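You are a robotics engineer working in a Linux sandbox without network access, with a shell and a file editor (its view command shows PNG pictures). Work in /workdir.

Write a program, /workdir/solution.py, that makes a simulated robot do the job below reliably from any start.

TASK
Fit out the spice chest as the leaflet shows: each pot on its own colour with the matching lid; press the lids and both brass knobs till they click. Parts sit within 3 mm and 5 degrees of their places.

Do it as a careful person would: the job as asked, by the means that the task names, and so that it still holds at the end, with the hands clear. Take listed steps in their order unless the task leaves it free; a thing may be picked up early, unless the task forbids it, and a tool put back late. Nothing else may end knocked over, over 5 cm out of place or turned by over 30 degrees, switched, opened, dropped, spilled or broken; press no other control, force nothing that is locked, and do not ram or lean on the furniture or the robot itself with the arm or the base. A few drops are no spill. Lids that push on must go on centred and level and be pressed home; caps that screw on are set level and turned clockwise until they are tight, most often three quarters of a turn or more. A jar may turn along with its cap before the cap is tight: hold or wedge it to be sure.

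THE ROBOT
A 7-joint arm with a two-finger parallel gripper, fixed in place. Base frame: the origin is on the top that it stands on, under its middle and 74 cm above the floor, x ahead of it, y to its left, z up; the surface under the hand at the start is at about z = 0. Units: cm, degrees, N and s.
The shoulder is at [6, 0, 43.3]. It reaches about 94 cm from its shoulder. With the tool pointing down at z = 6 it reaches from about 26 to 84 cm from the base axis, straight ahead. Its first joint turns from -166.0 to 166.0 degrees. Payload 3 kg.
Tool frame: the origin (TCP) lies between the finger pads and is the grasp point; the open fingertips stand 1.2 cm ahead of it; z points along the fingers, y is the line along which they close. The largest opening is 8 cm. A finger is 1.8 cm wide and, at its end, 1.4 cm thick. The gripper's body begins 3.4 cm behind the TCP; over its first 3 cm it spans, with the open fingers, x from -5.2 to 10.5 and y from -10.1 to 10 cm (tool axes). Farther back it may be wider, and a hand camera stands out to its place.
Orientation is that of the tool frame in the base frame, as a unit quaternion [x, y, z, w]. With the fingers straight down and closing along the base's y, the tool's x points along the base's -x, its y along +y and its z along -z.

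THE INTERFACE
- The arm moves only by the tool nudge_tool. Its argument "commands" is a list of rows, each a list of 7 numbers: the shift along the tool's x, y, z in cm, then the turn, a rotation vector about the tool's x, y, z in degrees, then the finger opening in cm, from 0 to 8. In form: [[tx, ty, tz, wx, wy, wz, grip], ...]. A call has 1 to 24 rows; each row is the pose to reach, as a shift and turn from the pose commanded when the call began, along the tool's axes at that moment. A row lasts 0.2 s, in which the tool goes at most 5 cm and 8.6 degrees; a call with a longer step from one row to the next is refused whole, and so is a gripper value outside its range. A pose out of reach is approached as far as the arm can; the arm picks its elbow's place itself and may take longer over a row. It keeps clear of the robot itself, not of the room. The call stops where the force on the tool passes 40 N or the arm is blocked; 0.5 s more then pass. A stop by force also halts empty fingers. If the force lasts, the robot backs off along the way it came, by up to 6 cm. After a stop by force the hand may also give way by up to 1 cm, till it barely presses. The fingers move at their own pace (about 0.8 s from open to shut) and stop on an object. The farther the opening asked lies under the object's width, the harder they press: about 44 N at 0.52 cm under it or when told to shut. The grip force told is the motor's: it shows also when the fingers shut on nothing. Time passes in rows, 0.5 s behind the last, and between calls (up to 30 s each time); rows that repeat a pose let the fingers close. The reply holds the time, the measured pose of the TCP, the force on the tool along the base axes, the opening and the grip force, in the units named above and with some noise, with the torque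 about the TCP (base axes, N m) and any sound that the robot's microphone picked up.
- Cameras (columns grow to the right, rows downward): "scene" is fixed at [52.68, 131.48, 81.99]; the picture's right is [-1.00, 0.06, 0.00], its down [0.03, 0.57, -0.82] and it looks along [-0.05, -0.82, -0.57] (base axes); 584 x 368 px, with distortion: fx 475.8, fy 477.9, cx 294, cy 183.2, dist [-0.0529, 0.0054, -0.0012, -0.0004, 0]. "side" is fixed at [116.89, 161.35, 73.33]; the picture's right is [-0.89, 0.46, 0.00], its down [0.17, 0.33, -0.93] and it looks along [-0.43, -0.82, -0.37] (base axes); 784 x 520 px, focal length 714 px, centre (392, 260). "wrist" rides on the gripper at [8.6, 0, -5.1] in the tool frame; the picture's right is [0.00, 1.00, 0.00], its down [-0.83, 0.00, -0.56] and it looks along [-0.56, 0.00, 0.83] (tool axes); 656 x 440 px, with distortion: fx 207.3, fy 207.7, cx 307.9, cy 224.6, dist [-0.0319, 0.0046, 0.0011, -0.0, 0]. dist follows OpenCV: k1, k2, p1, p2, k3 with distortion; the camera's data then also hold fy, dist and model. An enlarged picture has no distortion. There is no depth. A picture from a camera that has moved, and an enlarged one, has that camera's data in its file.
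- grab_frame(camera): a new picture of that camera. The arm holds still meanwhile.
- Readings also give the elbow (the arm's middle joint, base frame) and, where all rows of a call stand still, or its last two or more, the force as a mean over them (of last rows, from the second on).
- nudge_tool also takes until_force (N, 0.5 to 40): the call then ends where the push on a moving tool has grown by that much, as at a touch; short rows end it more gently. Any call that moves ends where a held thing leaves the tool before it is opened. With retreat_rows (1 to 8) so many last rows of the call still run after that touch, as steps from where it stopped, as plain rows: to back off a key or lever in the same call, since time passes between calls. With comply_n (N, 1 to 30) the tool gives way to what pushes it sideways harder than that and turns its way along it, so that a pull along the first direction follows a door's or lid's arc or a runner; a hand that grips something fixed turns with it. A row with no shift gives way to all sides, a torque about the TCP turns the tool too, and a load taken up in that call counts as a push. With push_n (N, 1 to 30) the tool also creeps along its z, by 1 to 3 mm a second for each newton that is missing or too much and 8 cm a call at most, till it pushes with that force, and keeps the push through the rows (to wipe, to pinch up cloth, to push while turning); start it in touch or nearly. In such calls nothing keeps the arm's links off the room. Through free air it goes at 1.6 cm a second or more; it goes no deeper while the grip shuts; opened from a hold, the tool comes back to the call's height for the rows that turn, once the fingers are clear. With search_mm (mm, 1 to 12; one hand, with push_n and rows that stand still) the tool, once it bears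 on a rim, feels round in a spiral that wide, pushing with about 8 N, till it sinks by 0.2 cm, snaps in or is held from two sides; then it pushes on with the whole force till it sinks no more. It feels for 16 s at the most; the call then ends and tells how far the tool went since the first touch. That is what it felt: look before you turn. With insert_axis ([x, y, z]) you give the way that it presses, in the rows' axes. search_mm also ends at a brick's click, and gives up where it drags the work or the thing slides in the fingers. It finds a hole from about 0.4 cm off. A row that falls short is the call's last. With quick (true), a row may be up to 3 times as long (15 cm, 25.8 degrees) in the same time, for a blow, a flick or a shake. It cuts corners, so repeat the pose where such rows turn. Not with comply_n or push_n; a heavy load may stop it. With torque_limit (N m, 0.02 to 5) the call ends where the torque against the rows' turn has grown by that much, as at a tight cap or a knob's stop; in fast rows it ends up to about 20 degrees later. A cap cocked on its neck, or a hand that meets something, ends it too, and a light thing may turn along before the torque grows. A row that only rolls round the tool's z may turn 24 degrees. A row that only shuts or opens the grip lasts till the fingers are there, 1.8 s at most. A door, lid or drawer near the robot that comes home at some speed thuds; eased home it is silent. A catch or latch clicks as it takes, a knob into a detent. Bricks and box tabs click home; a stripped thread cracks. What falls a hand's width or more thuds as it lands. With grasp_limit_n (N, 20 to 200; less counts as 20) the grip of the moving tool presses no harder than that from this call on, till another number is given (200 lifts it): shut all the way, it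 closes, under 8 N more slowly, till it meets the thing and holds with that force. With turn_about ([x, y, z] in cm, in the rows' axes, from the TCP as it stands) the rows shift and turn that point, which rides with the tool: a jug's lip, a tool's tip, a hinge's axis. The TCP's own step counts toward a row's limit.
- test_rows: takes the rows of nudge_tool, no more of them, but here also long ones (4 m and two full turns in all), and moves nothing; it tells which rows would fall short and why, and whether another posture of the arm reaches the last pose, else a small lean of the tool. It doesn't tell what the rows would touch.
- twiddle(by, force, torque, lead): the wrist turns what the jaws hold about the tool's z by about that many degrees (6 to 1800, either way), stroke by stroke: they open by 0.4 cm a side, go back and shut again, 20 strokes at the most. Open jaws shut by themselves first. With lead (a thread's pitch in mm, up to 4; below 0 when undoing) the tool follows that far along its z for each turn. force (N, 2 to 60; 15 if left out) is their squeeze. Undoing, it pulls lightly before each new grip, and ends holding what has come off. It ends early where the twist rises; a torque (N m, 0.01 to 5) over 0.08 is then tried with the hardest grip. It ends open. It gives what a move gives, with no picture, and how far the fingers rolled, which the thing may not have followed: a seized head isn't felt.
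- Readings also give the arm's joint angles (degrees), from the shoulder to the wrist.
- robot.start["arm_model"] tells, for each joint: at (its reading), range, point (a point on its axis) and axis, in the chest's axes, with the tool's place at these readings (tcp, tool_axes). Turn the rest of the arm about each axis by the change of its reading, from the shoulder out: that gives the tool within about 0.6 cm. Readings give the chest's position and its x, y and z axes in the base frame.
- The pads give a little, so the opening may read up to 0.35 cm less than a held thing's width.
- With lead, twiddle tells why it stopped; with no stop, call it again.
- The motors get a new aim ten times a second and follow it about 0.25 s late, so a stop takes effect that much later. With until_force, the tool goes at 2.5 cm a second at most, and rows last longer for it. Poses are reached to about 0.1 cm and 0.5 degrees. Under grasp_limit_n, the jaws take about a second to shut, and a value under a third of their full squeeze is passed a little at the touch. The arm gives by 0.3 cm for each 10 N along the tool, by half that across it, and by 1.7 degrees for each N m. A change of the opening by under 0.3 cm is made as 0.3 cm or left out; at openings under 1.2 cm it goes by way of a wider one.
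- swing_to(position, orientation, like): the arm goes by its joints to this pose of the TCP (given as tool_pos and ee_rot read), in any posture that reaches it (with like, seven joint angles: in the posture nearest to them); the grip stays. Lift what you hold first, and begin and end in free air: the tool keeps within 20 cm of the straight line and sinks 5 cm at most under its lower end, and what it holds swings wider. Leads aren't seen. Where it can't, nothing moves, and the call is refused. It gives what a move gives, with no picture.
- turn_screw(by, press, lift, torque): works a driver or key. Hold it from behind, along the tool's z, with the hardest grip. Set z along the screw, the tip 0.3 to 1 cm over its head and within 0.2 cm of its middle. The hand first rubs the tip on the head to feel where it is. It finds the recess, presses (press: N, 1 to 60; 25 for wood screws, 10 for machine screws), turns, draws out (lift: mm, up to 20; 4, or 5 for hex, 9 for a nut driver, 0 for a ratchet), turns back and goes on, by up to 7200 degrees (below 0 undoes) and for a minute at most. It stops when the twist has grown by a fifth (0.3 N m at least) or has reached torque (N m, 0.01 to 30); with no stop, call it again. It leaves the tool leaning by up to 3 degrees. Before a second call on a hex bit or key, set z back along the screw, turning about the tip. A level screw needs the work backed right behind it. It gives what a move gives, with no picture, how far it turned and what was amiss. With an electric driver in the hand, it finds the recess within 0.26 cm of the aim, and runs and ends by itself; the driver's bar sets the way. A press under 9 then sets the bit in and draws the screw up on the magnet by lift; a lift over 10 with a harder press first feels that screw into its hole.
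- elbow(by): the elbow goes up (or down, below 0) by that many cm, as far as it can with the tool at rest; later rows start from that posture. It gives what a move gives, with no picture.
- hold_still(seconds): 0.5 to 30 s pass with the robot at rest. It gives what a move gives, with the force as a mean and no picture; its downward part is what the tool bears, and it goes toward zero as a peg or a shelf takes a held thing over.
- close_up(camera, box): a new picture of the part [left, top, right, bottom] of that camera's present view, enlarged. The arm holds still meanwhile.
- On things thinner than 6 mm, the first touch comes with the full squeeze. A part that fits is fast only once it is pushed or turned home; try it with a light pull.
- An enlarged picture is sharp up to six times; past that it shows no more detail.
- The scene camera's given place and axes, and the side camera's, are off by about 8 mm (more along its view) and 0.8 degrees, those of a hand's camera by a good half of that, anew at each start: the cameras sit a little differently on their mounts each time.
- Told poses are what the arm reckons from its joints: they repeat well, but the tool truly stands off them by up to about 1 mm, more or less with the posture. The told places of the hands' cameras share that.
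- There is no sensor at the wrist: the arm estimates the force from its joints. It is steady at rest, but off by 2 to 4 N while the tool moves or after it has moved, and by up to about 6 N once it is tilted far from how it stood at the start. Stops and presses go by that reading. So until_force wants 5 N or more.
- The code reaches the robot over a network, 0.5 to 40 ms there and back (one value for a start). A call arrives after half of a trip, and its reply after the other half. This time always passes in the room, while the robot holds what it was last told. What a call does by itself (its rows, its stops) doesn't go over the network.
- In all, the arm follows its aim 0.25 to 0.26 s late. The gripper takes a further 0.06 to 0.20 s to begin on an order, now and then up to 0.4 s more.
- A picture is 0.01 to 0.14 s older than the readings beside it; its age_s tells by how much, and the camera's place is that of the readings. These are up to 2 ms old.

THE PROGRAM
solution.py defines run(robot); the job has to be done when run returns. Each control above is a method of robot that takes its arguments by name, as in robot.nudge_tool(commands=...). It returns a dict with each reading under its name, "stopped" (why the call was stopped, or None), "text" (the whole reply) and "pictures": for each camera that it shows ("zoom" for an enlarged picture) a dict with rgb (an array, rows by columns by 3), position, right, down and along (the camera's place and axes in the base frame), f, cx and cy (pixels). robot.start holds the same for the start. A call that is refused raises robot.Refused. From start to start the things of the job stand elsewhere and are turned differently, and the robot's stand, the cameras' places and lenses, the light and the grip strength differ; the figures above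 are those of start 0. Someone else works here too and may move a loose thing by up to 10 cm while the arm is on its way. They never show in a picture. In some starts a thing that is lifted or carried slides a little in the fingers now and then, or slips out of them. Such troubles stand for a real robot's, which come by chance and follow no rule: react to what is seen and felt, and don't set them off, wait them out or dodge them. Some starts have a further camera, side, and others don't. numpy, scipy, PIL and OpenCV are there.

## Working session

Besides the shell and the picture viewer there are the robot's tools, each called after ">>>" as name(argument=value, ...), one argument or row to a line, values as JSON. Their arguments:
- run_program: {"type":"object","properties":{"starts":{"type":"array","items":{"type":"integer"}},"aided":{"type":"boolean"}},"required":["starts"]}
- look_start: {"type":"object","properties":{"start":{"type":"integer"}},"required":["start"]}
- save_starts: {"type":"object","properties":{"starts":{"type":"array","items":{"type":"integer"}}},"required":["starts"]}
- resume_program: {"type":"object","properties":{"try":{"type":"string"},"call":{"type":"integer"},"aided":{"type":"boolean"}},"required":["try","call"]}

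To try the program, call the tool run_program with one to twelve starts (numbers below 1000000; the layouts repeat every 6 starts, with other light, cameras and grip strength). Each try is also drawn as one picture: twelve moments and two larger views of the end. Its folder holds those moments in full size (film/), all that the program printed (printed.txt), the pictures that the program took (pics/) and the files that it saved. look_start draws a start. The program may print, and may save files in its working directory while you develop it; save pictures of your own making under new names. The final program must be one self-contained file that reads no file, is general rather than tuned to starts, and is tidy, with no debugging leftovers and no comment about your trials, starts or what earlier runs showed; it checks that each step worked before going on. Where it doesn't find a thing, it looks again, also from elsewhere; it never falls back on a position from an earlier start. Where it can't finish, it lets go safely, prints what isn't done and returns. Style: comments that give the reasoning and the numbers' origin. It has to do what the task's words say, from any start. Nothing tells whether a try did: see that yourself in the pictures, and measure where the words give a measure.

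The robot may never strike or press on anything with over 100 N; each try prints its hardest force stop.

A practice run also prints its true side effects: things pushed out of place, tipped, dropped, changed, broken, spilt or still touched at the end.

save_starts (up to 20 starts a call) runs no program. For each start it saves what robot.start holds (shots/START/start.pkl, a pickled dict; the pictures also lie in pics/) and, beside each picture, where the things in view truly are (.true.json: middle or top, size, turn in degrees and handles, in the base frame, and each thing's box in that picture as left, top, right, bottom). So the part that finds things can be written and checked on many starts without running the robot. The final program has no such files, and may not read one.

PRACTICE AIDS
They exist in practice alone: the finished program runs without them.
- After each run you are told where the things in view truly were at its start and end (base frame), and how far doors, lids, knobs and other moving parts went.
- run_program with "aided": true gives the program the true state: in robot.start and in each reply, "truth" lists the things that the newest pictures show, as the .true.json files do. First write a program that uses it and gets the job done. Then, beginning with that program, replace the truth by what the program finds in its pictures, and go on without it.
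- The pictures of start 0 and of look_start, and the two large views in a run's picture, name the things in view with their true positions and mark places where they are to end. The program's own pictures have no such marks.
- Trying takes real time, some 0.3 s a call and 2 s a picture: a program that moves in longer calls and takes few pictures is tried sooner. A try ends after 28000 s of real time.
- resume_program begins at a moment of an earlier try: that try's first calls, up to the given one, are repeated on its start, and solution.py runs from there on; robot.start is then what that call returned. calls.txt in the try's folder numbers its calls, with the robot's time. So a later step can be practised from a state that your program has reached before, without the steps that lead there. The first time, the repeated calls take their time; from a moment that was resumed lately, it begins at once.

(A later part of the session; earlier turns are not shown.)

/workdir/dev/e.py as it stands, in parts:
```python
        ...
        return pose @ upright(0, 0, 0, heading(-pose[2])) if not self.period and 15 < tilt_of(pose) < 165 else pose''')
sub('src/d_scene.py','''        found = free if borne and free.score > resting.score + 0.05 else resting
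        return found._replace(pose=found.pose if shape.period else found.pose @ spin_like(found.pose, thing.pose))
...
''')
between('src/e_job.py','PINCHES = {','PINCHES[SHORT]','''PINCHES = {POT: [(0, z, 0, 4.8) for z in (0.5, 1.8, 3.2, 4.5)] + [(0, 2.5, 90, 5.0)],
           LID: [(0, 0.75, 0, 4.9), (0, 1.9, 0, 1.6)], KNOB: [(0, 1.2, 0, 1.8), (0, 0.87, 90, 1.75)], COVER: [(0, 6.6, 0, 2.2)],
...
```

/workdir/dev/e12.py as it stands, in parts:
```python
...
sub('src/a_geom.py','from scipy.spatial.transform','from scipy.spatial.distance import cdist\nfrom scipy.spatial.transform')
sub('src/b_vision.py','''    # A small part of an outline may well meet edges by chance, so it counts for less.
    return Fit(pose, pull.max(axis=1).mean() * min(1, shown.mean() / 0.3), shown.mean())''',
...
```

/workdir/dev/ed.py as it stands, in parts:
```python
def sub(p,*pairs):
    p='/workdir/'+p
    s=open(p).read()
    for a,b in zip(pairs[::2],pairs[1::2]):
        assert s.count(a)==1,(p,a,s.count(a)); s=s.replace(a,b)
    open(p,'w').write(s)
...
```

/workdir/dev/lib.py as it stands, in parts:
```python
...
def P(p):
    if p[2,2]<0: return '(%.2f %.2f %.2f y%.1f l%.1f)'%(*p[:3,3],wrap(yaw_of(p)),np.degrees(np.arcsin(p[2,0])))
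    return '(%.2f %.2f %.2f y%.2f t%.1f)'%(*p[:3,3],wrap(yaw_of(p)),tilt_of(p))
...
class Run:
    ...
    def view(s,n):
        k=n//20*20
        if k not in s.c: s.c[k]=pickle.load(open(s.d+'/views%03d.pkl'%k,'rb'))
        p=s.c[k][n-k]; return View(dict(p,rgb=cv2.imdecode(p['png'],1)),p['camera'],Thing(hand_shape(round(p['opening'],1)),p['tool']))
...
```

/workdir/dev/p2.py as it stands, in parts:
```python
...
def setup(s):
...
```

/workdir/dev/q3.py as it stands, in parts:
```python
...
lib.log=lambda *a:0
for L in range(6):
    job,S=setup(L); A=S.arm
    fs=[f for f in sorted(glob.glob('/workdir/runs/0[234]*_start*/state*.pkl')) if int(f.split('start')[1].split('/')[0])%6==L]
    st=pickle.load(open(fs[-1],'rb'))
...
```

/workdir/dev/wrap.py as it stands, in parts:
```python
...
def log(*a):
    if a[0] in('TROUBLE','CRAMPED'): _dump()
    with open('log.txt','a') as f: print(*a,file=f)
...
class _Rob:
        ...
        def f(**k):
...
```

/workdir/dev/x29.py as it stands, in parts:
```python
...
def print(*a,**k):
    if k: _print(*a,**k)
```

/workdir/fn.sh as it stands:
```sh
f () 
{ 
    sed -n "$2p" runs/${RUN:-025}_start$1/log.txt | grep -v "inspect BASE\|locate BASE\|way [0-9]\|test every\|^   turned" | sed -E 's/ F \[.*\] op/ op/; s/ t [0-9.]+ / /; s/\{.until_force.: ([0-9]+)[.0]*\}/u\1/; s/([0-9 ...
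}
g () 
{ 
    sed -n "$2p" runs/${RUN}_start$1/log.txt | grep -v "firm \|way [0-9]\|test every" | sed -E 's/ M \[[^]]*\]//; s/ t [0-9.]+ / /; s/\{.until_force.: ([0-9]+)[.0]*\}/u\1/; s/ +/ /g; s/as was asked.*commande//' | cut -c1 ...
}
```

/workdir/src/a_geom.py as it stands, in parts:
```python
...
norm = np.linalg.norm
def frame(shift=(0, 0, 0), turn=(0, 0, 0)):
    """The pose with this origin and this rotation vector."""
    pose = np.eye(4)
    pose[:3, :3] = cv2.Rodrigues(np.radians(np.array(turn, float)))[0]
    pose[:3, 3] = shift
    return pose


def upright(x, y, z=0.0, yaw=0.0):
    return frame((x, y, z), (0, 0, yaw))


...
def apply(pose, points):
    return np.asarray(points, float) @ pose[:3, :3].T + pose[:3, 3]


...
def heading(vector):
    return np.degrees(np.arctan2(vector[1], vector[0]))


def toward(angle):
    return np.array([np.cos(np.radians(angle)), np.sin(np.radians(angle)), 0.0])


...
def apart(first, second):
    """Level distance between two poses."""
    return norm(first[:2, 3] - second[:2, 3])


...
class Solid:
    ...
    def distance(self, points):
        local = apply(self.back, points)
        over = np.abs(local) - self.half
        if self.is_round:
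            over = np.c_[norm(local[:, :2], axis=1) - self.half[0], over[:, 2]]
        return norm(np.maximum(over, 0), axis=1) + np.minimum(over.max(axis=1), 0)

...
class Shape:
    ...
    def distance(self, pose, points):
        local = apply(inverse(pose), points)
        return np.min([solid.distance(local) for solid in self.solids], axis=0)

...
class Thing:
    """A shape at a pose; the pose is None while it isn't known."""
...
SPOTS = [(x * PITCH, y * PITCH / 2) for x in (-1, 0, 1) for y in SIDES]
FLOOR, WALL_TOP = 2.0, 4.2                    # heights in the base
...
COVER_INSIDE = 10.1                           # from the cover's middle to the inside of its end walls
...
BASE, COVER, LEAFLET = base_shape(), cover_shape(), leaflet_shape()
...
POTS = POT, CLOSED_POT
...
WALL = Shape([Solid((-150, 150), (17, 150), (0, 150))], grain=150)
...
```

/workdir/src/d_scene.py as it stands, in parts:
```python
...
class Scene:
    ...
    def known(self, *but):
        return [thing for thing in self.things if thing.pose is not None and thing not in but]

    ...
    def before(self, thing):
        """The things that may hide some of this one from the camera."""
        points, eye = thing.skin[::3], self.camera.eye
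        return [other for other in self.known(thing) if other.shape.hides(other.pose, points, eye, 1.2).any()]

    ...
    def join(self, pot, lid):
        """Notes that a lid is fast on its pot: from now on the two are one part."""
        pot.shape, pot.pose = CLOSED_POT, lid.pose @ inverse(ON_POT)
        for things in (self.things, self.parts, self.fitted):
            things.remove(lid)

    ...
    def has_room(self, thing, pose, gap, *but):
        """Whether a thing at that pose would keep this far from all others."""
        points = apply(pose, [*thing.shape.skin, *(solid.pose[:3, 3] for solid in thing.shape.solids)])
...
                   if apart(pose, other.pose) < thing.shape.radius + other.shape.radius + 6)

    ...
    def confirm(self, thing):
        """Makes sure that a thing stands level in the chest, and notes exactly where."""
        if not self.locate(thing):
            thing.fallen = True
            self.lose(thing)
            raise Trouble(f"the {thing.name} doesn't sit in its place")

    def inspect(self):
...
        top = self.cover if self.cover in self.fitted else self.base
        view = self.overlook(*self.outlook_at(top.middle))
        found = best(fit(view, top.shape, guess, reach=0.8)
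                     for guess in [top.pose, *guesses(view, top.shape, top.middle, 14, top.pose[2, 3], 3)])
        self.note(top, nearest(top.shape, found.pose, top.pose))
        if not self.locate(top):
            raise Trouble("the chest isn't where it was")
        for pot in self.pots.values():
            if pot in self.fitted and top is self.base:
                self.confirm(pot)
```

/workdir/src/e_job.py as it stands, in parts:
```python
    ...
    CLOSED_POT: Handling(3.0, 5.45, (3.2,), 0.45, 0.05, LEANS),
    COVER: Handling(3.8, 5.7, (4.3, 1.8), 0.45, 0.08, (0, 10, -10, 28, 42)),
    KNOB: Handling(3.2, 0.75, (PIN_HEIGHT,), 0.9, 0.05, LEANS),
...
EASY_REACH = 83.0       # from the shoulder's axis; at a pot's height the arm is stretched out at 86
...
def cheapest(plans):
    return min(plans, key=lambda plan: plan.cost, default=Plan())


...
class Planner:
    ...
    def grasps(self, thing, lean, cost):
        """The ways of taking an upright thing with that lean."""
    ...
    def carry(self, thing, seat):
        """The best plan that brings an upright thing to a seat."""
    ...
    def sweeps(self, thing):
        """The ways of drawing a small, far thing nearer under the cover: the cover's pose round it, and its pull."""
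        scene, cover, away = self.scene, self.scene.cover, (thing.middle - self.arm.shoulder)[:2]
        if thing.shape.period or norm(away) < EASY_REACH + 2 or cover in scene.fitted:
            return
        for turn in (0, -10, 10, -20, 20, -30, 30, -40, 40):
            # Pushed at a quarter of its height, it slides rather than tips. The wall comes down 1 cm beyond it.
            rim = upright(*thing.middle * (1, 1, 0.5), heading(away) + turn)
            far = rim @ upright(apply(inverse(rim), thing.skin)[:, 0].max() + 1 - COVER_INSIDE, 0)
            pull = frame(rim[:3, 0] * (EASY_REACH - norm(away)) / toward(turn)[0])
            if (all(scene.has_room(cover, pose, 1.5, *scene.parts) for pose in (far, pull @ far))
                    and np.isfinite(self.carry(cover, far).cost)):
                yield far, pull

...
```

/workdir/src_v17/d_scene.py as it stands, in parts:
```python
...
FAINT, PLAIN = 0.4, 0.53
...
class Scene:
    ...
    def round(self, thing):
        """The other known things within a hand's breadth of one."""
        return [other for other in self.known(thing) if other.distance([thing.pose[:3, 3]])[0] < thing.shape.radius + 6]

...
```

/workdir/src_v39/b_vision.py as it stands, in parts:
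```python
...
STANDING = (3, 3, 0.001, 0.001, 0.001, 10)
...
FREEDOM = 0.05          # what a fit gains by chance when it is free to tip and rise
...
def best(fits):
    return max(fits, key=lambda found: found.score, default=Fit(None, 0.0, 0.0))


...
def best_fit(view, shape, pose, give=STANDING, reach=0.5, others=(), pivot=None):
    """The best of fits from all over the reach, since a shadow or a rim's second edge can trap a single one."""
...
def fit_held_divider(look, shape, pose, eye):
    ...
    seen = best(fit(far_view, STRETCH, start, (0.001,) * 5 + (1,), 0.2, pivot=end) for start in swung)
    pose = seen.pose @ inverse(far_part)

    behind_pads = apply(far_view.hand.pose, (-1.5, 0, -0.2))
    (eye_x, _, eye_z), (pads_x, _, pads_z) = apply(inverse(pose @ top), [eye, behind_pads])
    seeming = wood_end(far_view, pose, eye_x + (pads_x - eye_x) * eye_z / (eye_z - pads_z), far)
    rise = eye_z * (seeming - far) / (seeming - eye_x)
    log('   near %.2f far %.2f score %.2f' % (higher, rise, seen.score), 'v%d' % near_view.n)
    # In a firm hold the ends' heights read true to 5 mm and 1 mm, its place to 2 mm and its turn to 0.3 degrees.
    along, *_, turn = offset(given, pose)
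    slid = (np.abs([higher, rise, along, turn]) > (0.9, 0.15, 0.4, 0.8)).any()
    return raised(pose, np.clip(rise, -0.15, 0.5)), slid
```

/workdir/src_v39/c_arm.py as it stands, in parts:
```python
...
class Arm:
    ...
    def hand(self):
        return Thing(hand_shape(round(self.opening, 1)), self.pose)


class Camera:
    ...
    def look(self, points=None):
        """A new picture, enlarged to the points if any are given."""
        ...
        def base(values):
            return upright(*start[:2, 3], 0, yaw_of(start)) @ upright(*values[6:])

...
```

```bash
cd /workdir; export RUN=047; . ./fn.sh; for s in 0 2 4 5; do echo == $s; grep -n "^X \|DRAW\|TROUBLE\|CRAMPED" runs/047_start$s/log.txt | cut -c1-120; done; n=$(grep -n "X DROP" runs/047_start2/log.txt | tail -1 | cut -d: -f1); f 2 $n,$((n+90)) 150 | grep "same\|FALLEN\|PLAN\|CRAMP" | head -14
```

```text
== 0
75:X get_at True
76:X get_at False
77:X get_at False
78:X get_at False
79:X get_at False
80:X get_at False
81:X get_at False
82:X r 83.06146011962187 78.06146011962187
238:TROUBLE second short divider it has slid in the fingers (51.15 25.29 7.42 y131.8 l0.2) 0.42
331:TROUBLE second short divider it has slid in the fingers (51.28 25.12 7.42 y131.9 l-0.3) 0.42
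336:TROUBLE second short divider it slipped out of the fingers (43.96 -19.56 10.14 y-10.6 l-0.1) 0.0
451:TROUBLE second short divider it has slid in the fingers (51.17 25.21 15.27 y132.1 l0.1) 0.42
632:X closed CLOSED_POT
650:X DROP (0, 0, -2)
809:X back True
827:X DROP (1.2, 0.5, 0)
== 2
72:X get_at True
98:X get_at True
127:X get_at True
151:X get_at True
152:DRAW brown pot (79.57 41.72 -0.00 y-0.00 t0.0) (72.95 42.93 1.25 y-10.43 t0.0) (66.53 44.12 1.25 y-10.43 t0.0)
184:X get_at True
201:X r 80.50462069019929 79.55818412026022
470:X closed CLOSED_POT
488:X DROP (0, 0, -2)
== 4
64:X get_at True
71:X trouble things aren't as they were last seen
115:X get_at True
144:X get_at True
170:X get_at True
171:DRAW brown pot (77.91 44.97 -0.00 y0.00 t0.0) (71.22 44.74 1.25 y2.03 t0.0) (65.45 44.53 1.25 y2.03 t0.0)
205:X get_at True
222:X r 80.85407788500625 79.82420021176917
516:X closed CLOSED_POT
534:X DROP (0, 0, -2)
== 5
73:X get_at True
100:X get_at True
101:X get_at False
102:X get_at False
103:X get_at False
104:X get_at False
105:X get_at False
106:X r 80.76742685198757 75.76742685198757
405:X closed CLOSED_POT
 same v185 0.9 turned 0.7 lead 0.3 free (38.3 29.3 2.7 h-115 e90 t0) rest (38.2 29.4 2.5 h-78 e90 t0) 0.81
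 same v187 0.9 turned 0.3 lead 0.5 free (46.5 14.1 5.3 h-145 e89 t1) rest (47.0 14.3 3.3 h112 e90 t0) 0.39
FALLEN (46.5 14.1 5.3 h-145 e89 t1) s0.5 v0.29
 same v189 0.3 turned 0.4 lead -0.0 free (40.1 34.2 7.7 h96 e-50 t140) rest (39.8 37.0 3.2 h143 e-90 t180) 0.14
FALLEN (40.1 34.2 7.7 h96 e-50 t140) s0.4 v0.68
 same v191 0.5 turned 0.4 lead 0.1 free (56.0 4.5 2.5 h-137 e-5 t95) rest (55.8 4.6 2.4 h-135 e-0 t90) 0.36
FALLEN (56.0 4.5 2.5 h-137 e-5 t95) s0.3 v0.37
 same v194 0.3 turned 0.3 lead -0.0 free (37.4 6.4 1.4 h172 e82 t8) rest (37.5 6.7 3.2 h-177 e90 t0) 0.32
FALLEN (37.5 6.7 3.2 h-177 e90 t0) s0.2 v0.48
 same v202 0.6 turned 0.2 lead 0.4 free (46.5 14.1 5.3 h155 e90 t0) rest (46.9 13.9 3.3 h-36 e90 t0) 0.35
FALLEN (46.5 14.1 5.3 h155 e90 t0) s0.2 v0.20
 same v205 0.6 turned 0.5 lead 0.0 free (46.7 14.4 6.1 h-104 e76 t14) rest (47.0 15.3 3.3 h167 e90 t0) 0.28
FALLEN (46.7 14.4 6.1 h-104 e76 t14) s0.4 v0.42
 same v207 0.3 turned 0.3 lead 0.0 free (51.6 8.9 5.8 h129 e8 t82) rest (52.3 10.1 2.4 h126 e0 t90) 0.29
```

```bash
cd /workdir/dev; cat > q4.py <<'EOF'
from lib import *
import lib
from p2 import setup
lib.log=lambda *a:0
for L in (0,5):
    job,S=setup(L); A=S.arm
    st=pickle.load(open([f for f in sorted(glob.glob('/workdir/runs/0[234]*_start*/state*.pkl')) if int(f.split('start')[1].split('/')[0])%6==L][-1],'rb'))
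    S.leaflet.pose=[t[2] for t in st['things'] if t[1]=='LEAFLET'][0]; S.wall=Thing(WALL,S.leaflet.pose); S.things.append(S.wall)
    for d in S.dividers: S.things.remove(d)
    p=S.pots['brown']; old=p.pose; a0=heading(p.middle-A.shoulder)
    print(L,P(S.leaflet.pose),[round(cheapest(job.planner.grasps(S.cover,l,0)).cost,1) for l in (0,10,20,28,35,42,48)])
    for d,t in ((10,0),(8,0),(6,-40)):
        p.pose=frame(d*toward(a0+t))@old; away=(p.middle-A.shoulder)[:2]; out=[]
        for turn in (-20,-10,0,10,20):
            rim = upright(*p.middle * (1, 1, 0.5), heading(away) + turn)
            far = rim @ upright(3.4 - COVER_INSIDE, 0); pull = frame(rim[:3, 0] * (EASY_REACH - norm(away)) / toward(turn)[0])
            pts=np.vstack([apply(q,COVER.skin) for q in (far,pull@far)])
            out.append((turn,[o.name or 'wall' for o in S.known(p,S.cover) if o.distance(pts).min()<1.5],round(job.planner.carry(S.cover,far).cost,1)))
        print('  r%.1f'%norm(away),str(out).replace('np.float64',''))
EOF
python3 q4.py; cd ..; grep -n "locate POT\|locate CLOSED" runs/046_*/log.txt | grep " 1.9[0-9] \| 2.0[0-9] " | sed -E 's/.*locate ([A-Z_]+).* s([0-9.]+) v([0-9.]+).*/\1 \2 \3/' | python3 -c "
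import sys,numpy as np
r=[l.split() for l in sys.stdin]
for k in ('POT','CLOSED_POT'): print(k,np.quantile([float(x[1]) for x in r if x[0]==k],[0,.05,.25,.5]))"
```

```text
0 (69.00 -2.37 -0.00 y-134.46 t0.0) [np.float64(0.1), np.float64(0.2), np.float64(0.4), np.float64(0.5), np.float64(0.5), np.float64(0.6), np.float64(0.7)]
  r93.3 [(-20, ['base', 'red pot', 'black pot', 'green pot'], (8.0)), (-10, ['base', 'red pot', 'green pot'], (5.9)), (0, ['base', 'red pot', 'green pot'], (4.4)), (10, ['base', 'red pot', 'green pot'], inf), (20, ['red pot'], inf)]
  r91.3 [(-20, ['base', 'red pot', 'black pot', 'green pot'], (3.7)), (-10, ['base', 'red pot', 'green pot'], (3.3)), (0, ['base', 'red pot', 'green pot'], (3.1)), (10, ['base', 'red pot', 'green pot'], (3.4)), (20, ['red pot'], inf)]
  r88.0 [(-20, ['base', 'red pot', 'green pot'], (1.3)), (-10, ['base', 'red pot', 'green pot'], (1.3)), (0, ['base', 'red pot', 'green pot'], (1.4)), (10, ['base', 'red pot'], (1.4)), (20, ['red pot'], (1.5))]
5 (51.37 -51.22 -0.00 y177.74 t0.0) [np.float64(0.1), np.float64(0.1), np.float64(0.2), np.float64(0.3), np.float64(0.3), np.float64(inf), np.float64(inf)]
  r90.6 [(-20, ['yellow pot', 'black pot', 'green pot'], (3.6)), (-10, ['black pot', 'green pot'], (3.2)), (0, ['base', 'red pot', 'green pot'], (3.0)), (10, ['base', 'red pot', 'green pot'], (3.3)), (20, ['base', 'red pot', 'green pot'], inf)]
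  r88.6 [(-20, ['yellow pot', 'black pot', 'green pot'], (3.8)), (-10, ['black pot', 'green pot'], (1.3)), (0, ['base', 'red pot', 'green pot'], (1.3)), (10, ['base', 'red pot', 'green pot'], (1.3)), (20, ['base', 'red pot', 'green pot'], inf)]
  r85.3 [(-20, ['red pot', 'black pot', 'green pot'], (0.3)), (-10, ['base', 'red pot', 'green pot'], (0.3)), (0, ['base', 'red pot', 'green pot'], (0.2)), (10, ['base', 'red pot', 'green pot'], (0.2)), (20, ['red pot', 'green pot'], (0.2))]
POT [0.62   0.6755 0.7125 0.78  ]
CLOSED_POT [0.63   0.723  0.7825 0.83  ]
```

```bash
cd /workdir/dev; sed -n 20,40p lib.py; cat > q5.py <<'EOF'
from lib import *
import lib
lib.log=lambda *a:0
for d in ('047_start0','047_start2','047_start4','046_start75'):
    R=Run(d)
    fs=[f for f in R.F if f[1]=='BASE' and f[5]=='locate' and R.view(f[0]).hand.pose[2,3]>29 and sum(o[0] in('LONG','SHORT') for o in f[3]['others'])==3][:2]
    for f in fs:
        V=R.view(f[0]); base=f[4][0]; oth=[Thing(getattr(lib,n),p) for n,p in f[3]['others']]+[Thing(BASE,base)]; out=[]
        for spot in SPOTS:
            pose=base@upright(*spot,FLOOR)
            if any(o.shape in POTS and apart(o.pose,pose)<2 for o in oth): out.append('-'); continue
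            out.append('/'.join('%.2f'%best_fit(V,sh,pose,reach=0.8,others=oth).score for sh in POTS))
        print(d,f[0],out)
EOF
timeout 250 python3 q5.py
```

```text
        if k not in s.c: s.c[k]=pickle.load(open(s.d+'/views%03d.pkl'%k,'rb'))
        p=s.c[k][n-k]; return View(dict(p,rgb=cv2.imdecode(p['png'],1)),p['camera'],Thing(hand_shape(round(p['opening'],1)),p['tool']))
    def args(s,f): return dict(f[3],others=[Thing(globals()[a],b) for a,b in f[3]['others']])
def draw(v,items,txt='',gain=1.3):
    im=np.clip(v.rgb*gain,0,255).astype(np.uint8)
    for sh,p,t,oth in items:
        e=sh.outline(p,v.eye); e=e[v.shows(e[:,:3],oth)]
        for u in v.project(e[:,:3]): cv2.circle(im,(int(round(u[0])),int(round(u[1]))),0 if v.dist.any() else 1,(0,255,255),-1)
        cv2.putText(im,t,tuple(int(a) for a in v.project(p[:3,3])),0,.5,(255,0,255))
    cv2.putText(im,txt,(4,16),0,.6,(255,255,0),2)
    return im
047_start0 249 ['0.39/0.80', '0.47/0.36', '-', '0.44/0.38', '0.31/0.29', '0.33/0.29']
047_start0 443 ['0.37/0.28', '0.47/0.35', '-', '0.41/0.40', '0.32/0.29', '0.33/0.30']
047_start2 180 ['0.40/0.80', '0.40/0.36', '-', '0.44/0.34', '0.31/0.27', '0.34/0.28']
047_start4 188 ['0.41/0.86', '0.46/0.34', '-', '0.39/0.36', '0.31/0.27', '0.32/0.27']
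046_start75 145 ['-', '0.44/0.36', '-', '0.43/0.39', '0.34/0.29', '0.34/0.30']
046_start75 278 ['-', '-', '-', '-', '-', '-']
```

```bash
cd /workdir; python3 - <<'EOF'
import sys; sys.path.insert(0,'/workdir/dev')
from ed import *
sub('src/d_scene.py','''        for pot in self.pots.values():
            if pot in self.fitted and top is self.base:
                self.confirm(pot)''','''        for pot in self.pots.values() if top is self.base else ():
            if pot in self.fitted:
                self.confirm(pot)
            elif pot.pose is None and pot.fallen:
                self.search_chest(pot)''',
'''    def inspect(self):
        """Looks from above where the chest stands now, and whether its pots still sit in it."""''',
'''    def search_chest(self, pot):
        """Looks whether a lost pot has dropped upright into a compartment."""
        places = [Thing(pot.shape, self.base.pose @ upright(*spot, FLOOR)) for spot in SPOTS]
        found = best(best_fit(self.camera.look(place.skin), pot.shape, place.pose, STANDING, 0.8, self.before(place))
                     for place in places if self.has_room(pot, place.pose, -0.4))
        log('CHEST', P(found.pose), '%.2f' % found.score)
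        if found.score > PLAIN + FREEDOM:          # an empty compartment's rings lend it a few edges
            pot.pose, pot.fallen = found.pose, False

    def inspect(self):
        """Looks from above where the chest stands now, and which pots sit in it."""''')
sub('src/e_job.py','(0, 10, -10, 28, 42)','(0, 10, -10, 28, 35, 42)',
'''        for turn in (0, -10, 10, -20, 20, -30, 30, -40, 40):
''','''        for share, turn in product((1, 0.6), (0, -10, 10, -20, 20, -30, 30, -40, 40)):
''',
'''pull = frame(rim[:3, 0] * (EASY_REACH''','''pull = frame(rim[:3, 0] * share * (EASY_REACH''')
EOF
cd dev; sed -i 's/for L in range(6)/for L in (0,2,5)/' q3.py; timeout 300 python3 q3.py | cut -c1-200; cd ..;  export RUN=047; . ./fn.sh; f 0 228,240 170; f 0 325,337 170; f 0 446,452 170
```

```text
L 0 {'brown': 83, 'yellow': 67, 'red': 75, 'black': 75, 'green': 70, 'white': 75}
   brown ['r93.3 n3 free[] 4s c3.8 l35', 'r91.7 n6 free[] 3s c3.4 l28', 'r91.7 n5 free[] 5s c5.7 l35', 'r91.3 n5 free[] 4s c5.8 l35']
L 2 {'brown': 85, 'yellow': 67, 'red': 75, 'black': 67, 'green': 67, 'white': 78}
   brown ['r94.6 n0 free[] 6s', 'r92.9 n4 free[] 5s c5.1 l35', 'r92.9 n5 free[] 6s c4.3 l35', 'r92.6 n6 free[] 5s c3.2 l28']
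   white ['r87.8 n14 free[0, -10, 10] 4s c1.3 l10', 'r86.2 n18 free[0, -10, 10] 2s c1.3 l10', 'r86.2 n18 free[0, -10, 10] 2s c1.3 l10', 'r85.8 n18 free[0, -10, 10] 2s c0.2 l0']
L 5 {'brown': 81, 'yellow': 64, 'red': 79, 'black': 73, 'green': 71, 'white': 81}
   brown ['r90.6 n8 free[] 5s c3.2 l28', 'r89.0 n9 free[] 5s c3.7 l28', 'r89.0 n12 free[] 6s c1.3 l10', 'r88.6 n10 free[] 5s c1.3 l10']
   red ['r88.5 n8 free[10, 10] 4s c1.3 l10', 'r86.9 n10 free[0, 10, 20] 2s c1.3 l10', 'r86.9 n11 free[30, 30] 3s c1.3 l10', 'r86.5 n10 free[30, 20, 30] 3s c1.3 l10']
   white ['r91.1 n10 free[0, -10, 10] 6s c2.9 l28', 'r89.5 n10 free[0, -10, -20] 6s c2.9 l28', 'r89.5 n10 free[0, -10, -20] 6s c2.9 l28', 'r89.1 n12 free[0, -10, 10] 6s c2.9 l28']
 #197 nudge 2 u9 (51.1 25.3 7.4 y132.2 l-0.0) op 0.4 43.9 
 #198 nudge 10 u9 (51.1 25.3 7.1 y132.4 l-0.0) op 0.4 43.7 row 10: touch as was asked; the commanded po 
 near -0.1 far 0.1 score 0.8 v112
HOLD [-0.0 0.0 -0.1 -0. -0. -0.04] (52.6 23.4 4.2 y132.4 t0.1)
LEDGE 1.8 0.46
 #201 nudge 2 (51.1 25.3 7.7 y132.4 l-0.0) op 0.4 43.9 
 #202 nudge 1 u15 (51.1 25.3 7.8 y131.7 l0.2) op 0.4 44.6 
 #203 nudge 7 u15 (51.1 25.2 7.4 y131.8 l0.2) op 0.4 44.0 
 near -0.1 far 0.1 score 0.8 v114
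HOLD [-0.0 0.0 -0.1 -0. -0. 0.06] (52.6 23.4 4.5 y131.7 t0.4)
TROUBLE second short divider it has slid in the fingers (51.1 25.2 7.4 y131.8 l0.2) 0.42
 #206 nudge 8 (51.1 25.3 14.3 y131.7 l0.2) op 0.4 44.2 
HOLD [-0.1 0.0 -0.1 0. 0. 0.05] (52.7 23.4 4.5 y131.9 t0.3)
MISS 0.048 [-0.0 -0.0 -2.5 -0.2 0.0 0.26]
 #277 nudge 1 u15 (51.2 25.1 7.9 y131.9 l-0.3) op 0.4 43.8 
 #278 nudge 6 u15 (51.2 25.1 7.4 y131.9 l-0.3) op 0.4 44.3 
 near -0.1 far 0.1 score 0.8 v149
HOLD [-0.1 0.0 -0.1 0. 0. 0.06] (52.7 23.3 4.5 y131.8 t0.3)
TROUBLE second short divider it has slid in the fingers (51.2 25.1 7.4 y131.9 l-0.3) 0.42
 #281 nudge 8 (51.2 25.1 14.4 y131.9 l-0.3) op 0.4 43.8 
 #282 swing 0 (43.9 -19.5 10.1 y-10.6 l-0.1) op 0.0 32.2 [-28 26 1 147 -1 7 -16] the held thing left the tool; the commanded 
 #283 hold_ 0 {'seconds': 1.5} (44.0 -19.5 10.1 y-10.4 l-0.1) op 0.0 33.1 
TROUBLE second short divider it slipped out of the fingers (43.9 -19.5 10.1 y-10.6 l-0.1) 0.0
 #284 nudge 8 (43.9 -19.5 17.2 y-10.4 l-0.1) op 0.0 32.6 
HOLD [-0.0 -0. 0.0 -0. 0. 0.1 ] (40.1 -20.1 6.9 y149.7 t0.2)
 #374 swing 0 (51.1 25.2 15.2 y132.1 l0.1) op 0.4 44.3 [ 28 25 0 133 -1 22 -102] 
 near -0.5 far 0.1 score 0.8 v183
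HOLD [-0.1 0.0 -0.1 -0. 0. 0.01] (52.6 23.5 12.4 y-47.9 t0.1)
TROUBLE second short divider it has slid in the fingers (51.1 25.2 15.2 y132.1 l0.1) 0.42
 #377 nudge 7 (51.1 25.2 22.2 y132.0 l0.1) op 0.4 44.0 
```

```bash
cd /workdir; for f in runs/0{27,31,34,39,46,47}_*/log.txt; do grep -B2 "TROUBLE.*divider it has slid" $f | grep "near\|HOLD" | paste - - | sed -E "s|^|${f:5:11} |; s/ +/ /g" | cut -c1-120; done; cat runs/0{31,34,39,46,47}_*/log.txt | grep "^   near" | awk '{print $2,$4}' | python3 -c "
import sys,numpy as np
a=np.loadtxt(sys.stdin); print(len(a)); print(np.histogram(a[:,1],[-9,-.3,-.2,-.15,-.1,-.05,0,.05,.1,.125,.15,.2,.25,.3,9])[0])"; grep "^   near" runs/047_start0/log.txt | awk '{printf "%s/%s ",$2,$4}'; cat runs/045_*/printed.txt | grep -c "divider"
```

```text
034_start53 near -0.64 far 0.15 score 0.91 v73	HOLD [ 0.04 -0.08 -0.22 0. 0. 0.08] (53.45 -19.01 5.57 y82.06 t0.3)
034_start54 near -0.07 far -0.24 score 0.82 v47	HOLD [-0.03 0.11 0.15 0. 0. -0.13] (50.66 21.31 10.99 y42.07 t0.3)
034_start55 near 0.02 far -0.30 score 0.71 v48	HOLD [-0.2 -0.03 0.18 0. 0. -0.09] (40.78 -20.42 11.03 y-178.77 t0.4)
034_start57 near 0.99 far -0.29 score 0.64 v57	HOLD [ 0.06 0.08 0.21 0. 0. -0.03] (48.05 20.87 4.49 y40.99 t0.3)
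034_start61 near -0.73 far 0.31 score 0.78 v70	HOLD [ 0. 0.05 -0.28 0. 0. 0.14] (40.58 -20.38 4.48 y1.00 t0.3)
034_start61 near -0.33 far -0.36 score 0.71 v82	HOLD [-0.06 0.04 0.14 0. 0. 0.1 ] (40.57 -20.50 11.11 y1.05 t0.1)
034_start61 near -0.97 far -0.74 score 0.56 v92	HOLD [-0.04 0.15 0.15 -0. 0. -0.24] (2.61 -41.01 6.86 y-28.47 t0.3)
039_start66 near -0.20 far -0.20 score 0.85 v47	HOLD [ 0.06 -0.06 0.17 0. 0. 0.2 ] (50.67 21.24 11.06 y41.89 t0.3)
039_start69 near -0.42 far 0.16 score 0.70 v101	HOLD [-0.04 0.05 -0.14 0. -0. -0.4 ] (50.48 22.94 12.37 y131.99 t0.3)
039_start70 near 0.83 far -0.41 score 0.82 v59	HOLD [-0.01 -0.03 0.16 -0. 0. 0.91] (48.92 20.38 4.50 y44.63 t0.2)
039_start71 near -0.51 far 0.17 score 0.89 v72	HOLD [-0.09 -0.01 -0.24 0. -0. -0.36] (53.48 -19.08 5.54 y82.49 t0.1)
046_start77 near 0.97 far -0.32 score 0.48 v104	HOLD [ 0.11 -0.09 0.19 -0. 0. 0.13] (47.06 -18.25 3.89 y81.85 t0.6)
047_start0/ near -0.11 far 0.17 score 0.87 v114	HOLD [-0.02 0.09 -0.14 -0. -0. 0.06] (52.68 23.43 4.57 y131.78 t0.4)
047_start0/ near -0.13 far 0.15 score 0.89 v149	HOLD [-0.11 0.07 -0.11 0. 0. 0.06] (52.76 23.38 4.52 y131.88 t0.3)
047_start0/ near -0.52 far 0.15 score 0.87 v183	HOLD [-0.18 0.06 -0.13 -0. 0. 0.01] (52.62 23.51 12.40 y-47.91 t0.1)
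963
[  7   4   1   0  28 348 433 106  16   8  10   0   0   2]
-0.09/-0.01 -0.20/0.01 -0.03/-0.01 0.06/0.03 0.03/0.02 0.02/0.01 0.02/-0.01 -0.11/-0.01 -0.16/0.02 -0.01/0.09 -0.03/0.08 -0.02/0.09 -0.00/0.09 -0.02/0.09 -0.01/0.06 0.00/0.11 -0.02/0.07 -0.00/0.08 -0.09/-0.03 -0.16/0.01 -0.02/0.10 0.01/0.09 0.01/0.08 -0.02/0.08 -0.12/0.16 -0.11/0.17 -0.11/-0.04 -0.16/0.00 -0.03/0.07 0.01/0.07 -0.01/0.08 -0.05/0.02 -0.02/0.07 0.01/0.07 -0.10/0.11 -0.11/0.15 -0.12/0.12 -0.16/0.14 -0.12/0.15 -0.13/0.15 -0.13/-0.02 -0.14/-0.02 -0.52/0.15 -0.15/-0.03 -0.19/0.01 -0.00/0.10 0.02/0.14 -0.00/0.10 -0.02/0.09 0.02/0.13 0.03/0.15 2grep: runs/031_*/log.txt: No such file or directory
cat: 'runs/031_*/log.txt': No such file or directory
```

```bash
cd /workdir; python3 - <<'EOF'
import sys; sys.path.insert(0,'/workdir/dev')
from ed import *
sub('src/b_vision.py','''    # In a firm hold the ends' heights read true to 5 mm and 1 mm, its place to 2 mm and its turn to 0.3 degrees.''',
'''    # In a firm hold the ends' heights read true to 6 mm and 1.7 mm, its place to 2 mm and its turn to 0.4 degrees.''',
'(0.9, 0.15, 0.4, 0.8)','(0.9, 0.19, 0.4, 0.8)')
EOF
./build.sh final; awk 'length>120' solution.py; grep -c "log(" solution.py; grep -n "log(" solution.py | grep -v np.log; diff final_v39.py solution.py | grep '^>' | cut -c3-; cp solution.py final_v40.py; cp -r src src_v40
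```

```text
2078 solution.py
5
COVER_INSIDE = 10.1                           # from the cover's middle to the inside of its end walls
        edges += [rectangle(1.4 * s, COVER_INSIDE * s, -6.85, 6.85, 5.4), ring(0.5, TAB, PIN_X * s, count=8),
ON_POT = upright(0, 0, POT_HEIGHT - PLUG)                                   # a lid's pose on its pot
CLOSED_POT = Shape([*POT.solids, cylinder(2.45, POT_HEIGHT, 5.3), cylinder(0.8, 5.3, 6.5)],
                   [POT.edges, moved(ON_POT, LID.edges)], 5.3)
POTS = POT, CLOSED_POT
LIES[SHORT], LIES[CLOSED_POT] = LIES[LONG], LIES[POT]
PROPPED = dict.fromkeys((*POTS, LID, KNOB), [(45, 0)]) | dict.fromkeys(DIVIDERS, [(0, 45), (0, -45)])
    # In a firm hold the ends' heights read true to 6 mm and 1.7 mm, its place to 2 mm and its turn to 0.4 degrees.
    slid = (np.abs([higher, rise, along, turn]) > (0.9, 0.19, 0.4, 0.8)).any()
    def join(self, pot, lid):
        """Notes that a lid is fast on its pot: from now on the two are one part."""
        pot.shape, pot.pose = CLOSED_POT, lid.pose @ inverse(ON_POT)
        for things in (self.things, self.parts, self.fitted):
            things.remove(lid)

        return all(other.distance(points).min() > gap for other in self.known(thing, *but)
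        lead += 0.7 * thing.lead + (1 if shape is COVER else 0.01)         # the cover is too broad to turn over
        things = self.known() if shape in POTS else self.known(self.rack)
    def search_chest(self, pot):
        """Looks whether a lost pot has dropped upright into a compartment."""
        places = [Thing(pot.shape, self.base.pose @ upright(*spot, FLOOR)) for spot in SPOTS]
        found = best(best_fit(self.camera.look(place.skin), pot.shape, place.pose, STANDING, 0.8, self.before(place))
                     for place in places if self.has_room(pot, place.pose, -0.4))
        if found.score > PLAIN + FREEDOM:          # an empty compartment's rings lend it a few edges
            pot.pose, pot.fallen = found.pose, False

        """Looks from above where the chest stands now, and which pots sit in it."""
        for pot in self.pots.values() if top is self.base else ():
            if pot in self.fitted:
                self.confirm(pot)
            elif pot.pose is None and pot.fallen:
                self.search_chest(pot)
    CLOSED_POT: Handling(3.0, 5.45, (3.2,), 0.45, 0.05, LEANS),
    COVER: Handling(3.8, 5.7, (4.3, 1.8), 0.45, 0.08, (0, 10, -10, 28, 35, 42)),
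PINCHES[CLOSED_POT] = PINCHES[POT] + [Pinch(6.3, 1.6)]
RESTS[SHORT], RESTS[KNOB], RESTS[CLOSED_POT] = RESTS[LONG], RESTS[POT], RESTS[POT]
EASY_REACH = 83.0       # from the shoulder's axis; at a pot's height the arm is stretched out at 86
        gaps = np.array([2 * points[:, 2]] + [other.distance(points) for other in self.scene.known(thing)
    def put_aside(self, thing, points, gap):
        """The best plan that brings an upright thing to a free spot, that far from the points."""
                        if thing.shape.distance(spot, points).min() > gap and self.scene.has_room(thing, spot, 2))

    def sweeps(self, thing):
        """The ways of drawing a small, far thing nearer under the cover: the cover's pose round it, and its pull."""
        scene, cover, away = self.scene, self.scene.cover, (thing.middle - self.arm.shoulder)[:2]
        if thing.shape.period or norm(away) < EASY_REACH + 2 or cover in scene.fitted:
            return
        for share, turn in product((1, 0.6), (0, -10, 10, -20, 20, -30, 30, -40, 40)):
            # Pushed at a quarter of its height, it slides rather than tips. The wall comes down 1 cm beyond it.
            rim = upright(*thing.middle * (1, 1, 0.5), heading(away) + turn)
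            far = rim @ upright(apply(inverse(rim), thing.skin)[:, 0].max() + 1 - COVER_INSIDE, 0)
            pull = frame(rim[:3, 0] * share * (EASY_REACH - norm(away)) / toward(turn)[0])
            if (all(scene.has_room(cover, pose, 1.5, *scene.parts) for pose in (far, pull @ far))
                    and np.isfinite(self.carry(cover, far).cost)):
                yield far, pull
            carried = [self.load]
    def draw_in(self, thing, far, pull):
        """Lowers the cover over a thing that is out of reach, draws it nearer and puts the cover back."""
        arm, cover = self.arm, self.scene.cover
        self.take(cover, lambda: self.planner.carry(cover, far))
        tool = self.plan.seat @ inverse(self.hold)
        self.plan = self.plan._replace(seat=upright(*cover.pose[:2, 3], 0, yaw_of(cover.pose)))
        self.travel(raised(pull @ tool, STAND_OFF))
        self.check_hold()
        # A wall may stand out there, so all of this way is felt.
        arm.move(raised(tool, STAND_OFF), tool, pull @ tool, pace=0.3, until_force=12)
        arm.move(raised(arm.aim, STAND_OFF), pace=1.0)
        thing.shift_to(pull @ thing.pose)
        self.set_down()
        self.scene.lose(thing)                 # so that a new look tells how far it came

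        """Whether a pot stands off its spot. Slots and pins leave the other parts no such play."""
        return thing.shape in POTS and apart(thing.pose, self.seat(thing)) > allowed
        if thing.shape is LID:
            scene.join(anchor, thing)
            self.order.remove(thing)
    def make_room(self, points, gap, *but):
        """Puts aside the nearest loose part that stands within that gap of the points. Tells whether there was one."""
        gaps = {other: other.distance(points).min() for other in self.order
                if other not in (*but, *self.scene.fitted) and tilt_of(other.pose) < 4}
            if gaps[other] < gap and np.isfinite(self.planner.put_aside(other, points, gap).cost):
                self.hand.take(other, lambda: self.planner.put_aside(other, points, gap))
    def get_at(self, thing):
        """Brings a part within reach, or clears a hand's breadth round it. Tells whether anything could be done."""
        scene, cover = self.scene, self.scene.cover
        sweeps = list(self.planner.sweeps(thing))
        for far, pull in sweeps:
            if all(scene.has_room(cover, pose, 1.5, thing) for pose in (far, pull @ far)):
                self.hand.draw_in(thing, far, pull)
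                return True
        ways = [np.vstack([apply(far, COVER.skin), apply(pull @ far, COVER.skin)]) for far, pull in sweeps]
        return any(self.make_room(way, 2, thing, cover) for way in ways) or self.make_room(thing.skin, 9, thing)

                    if not self.get_at(thing):
```

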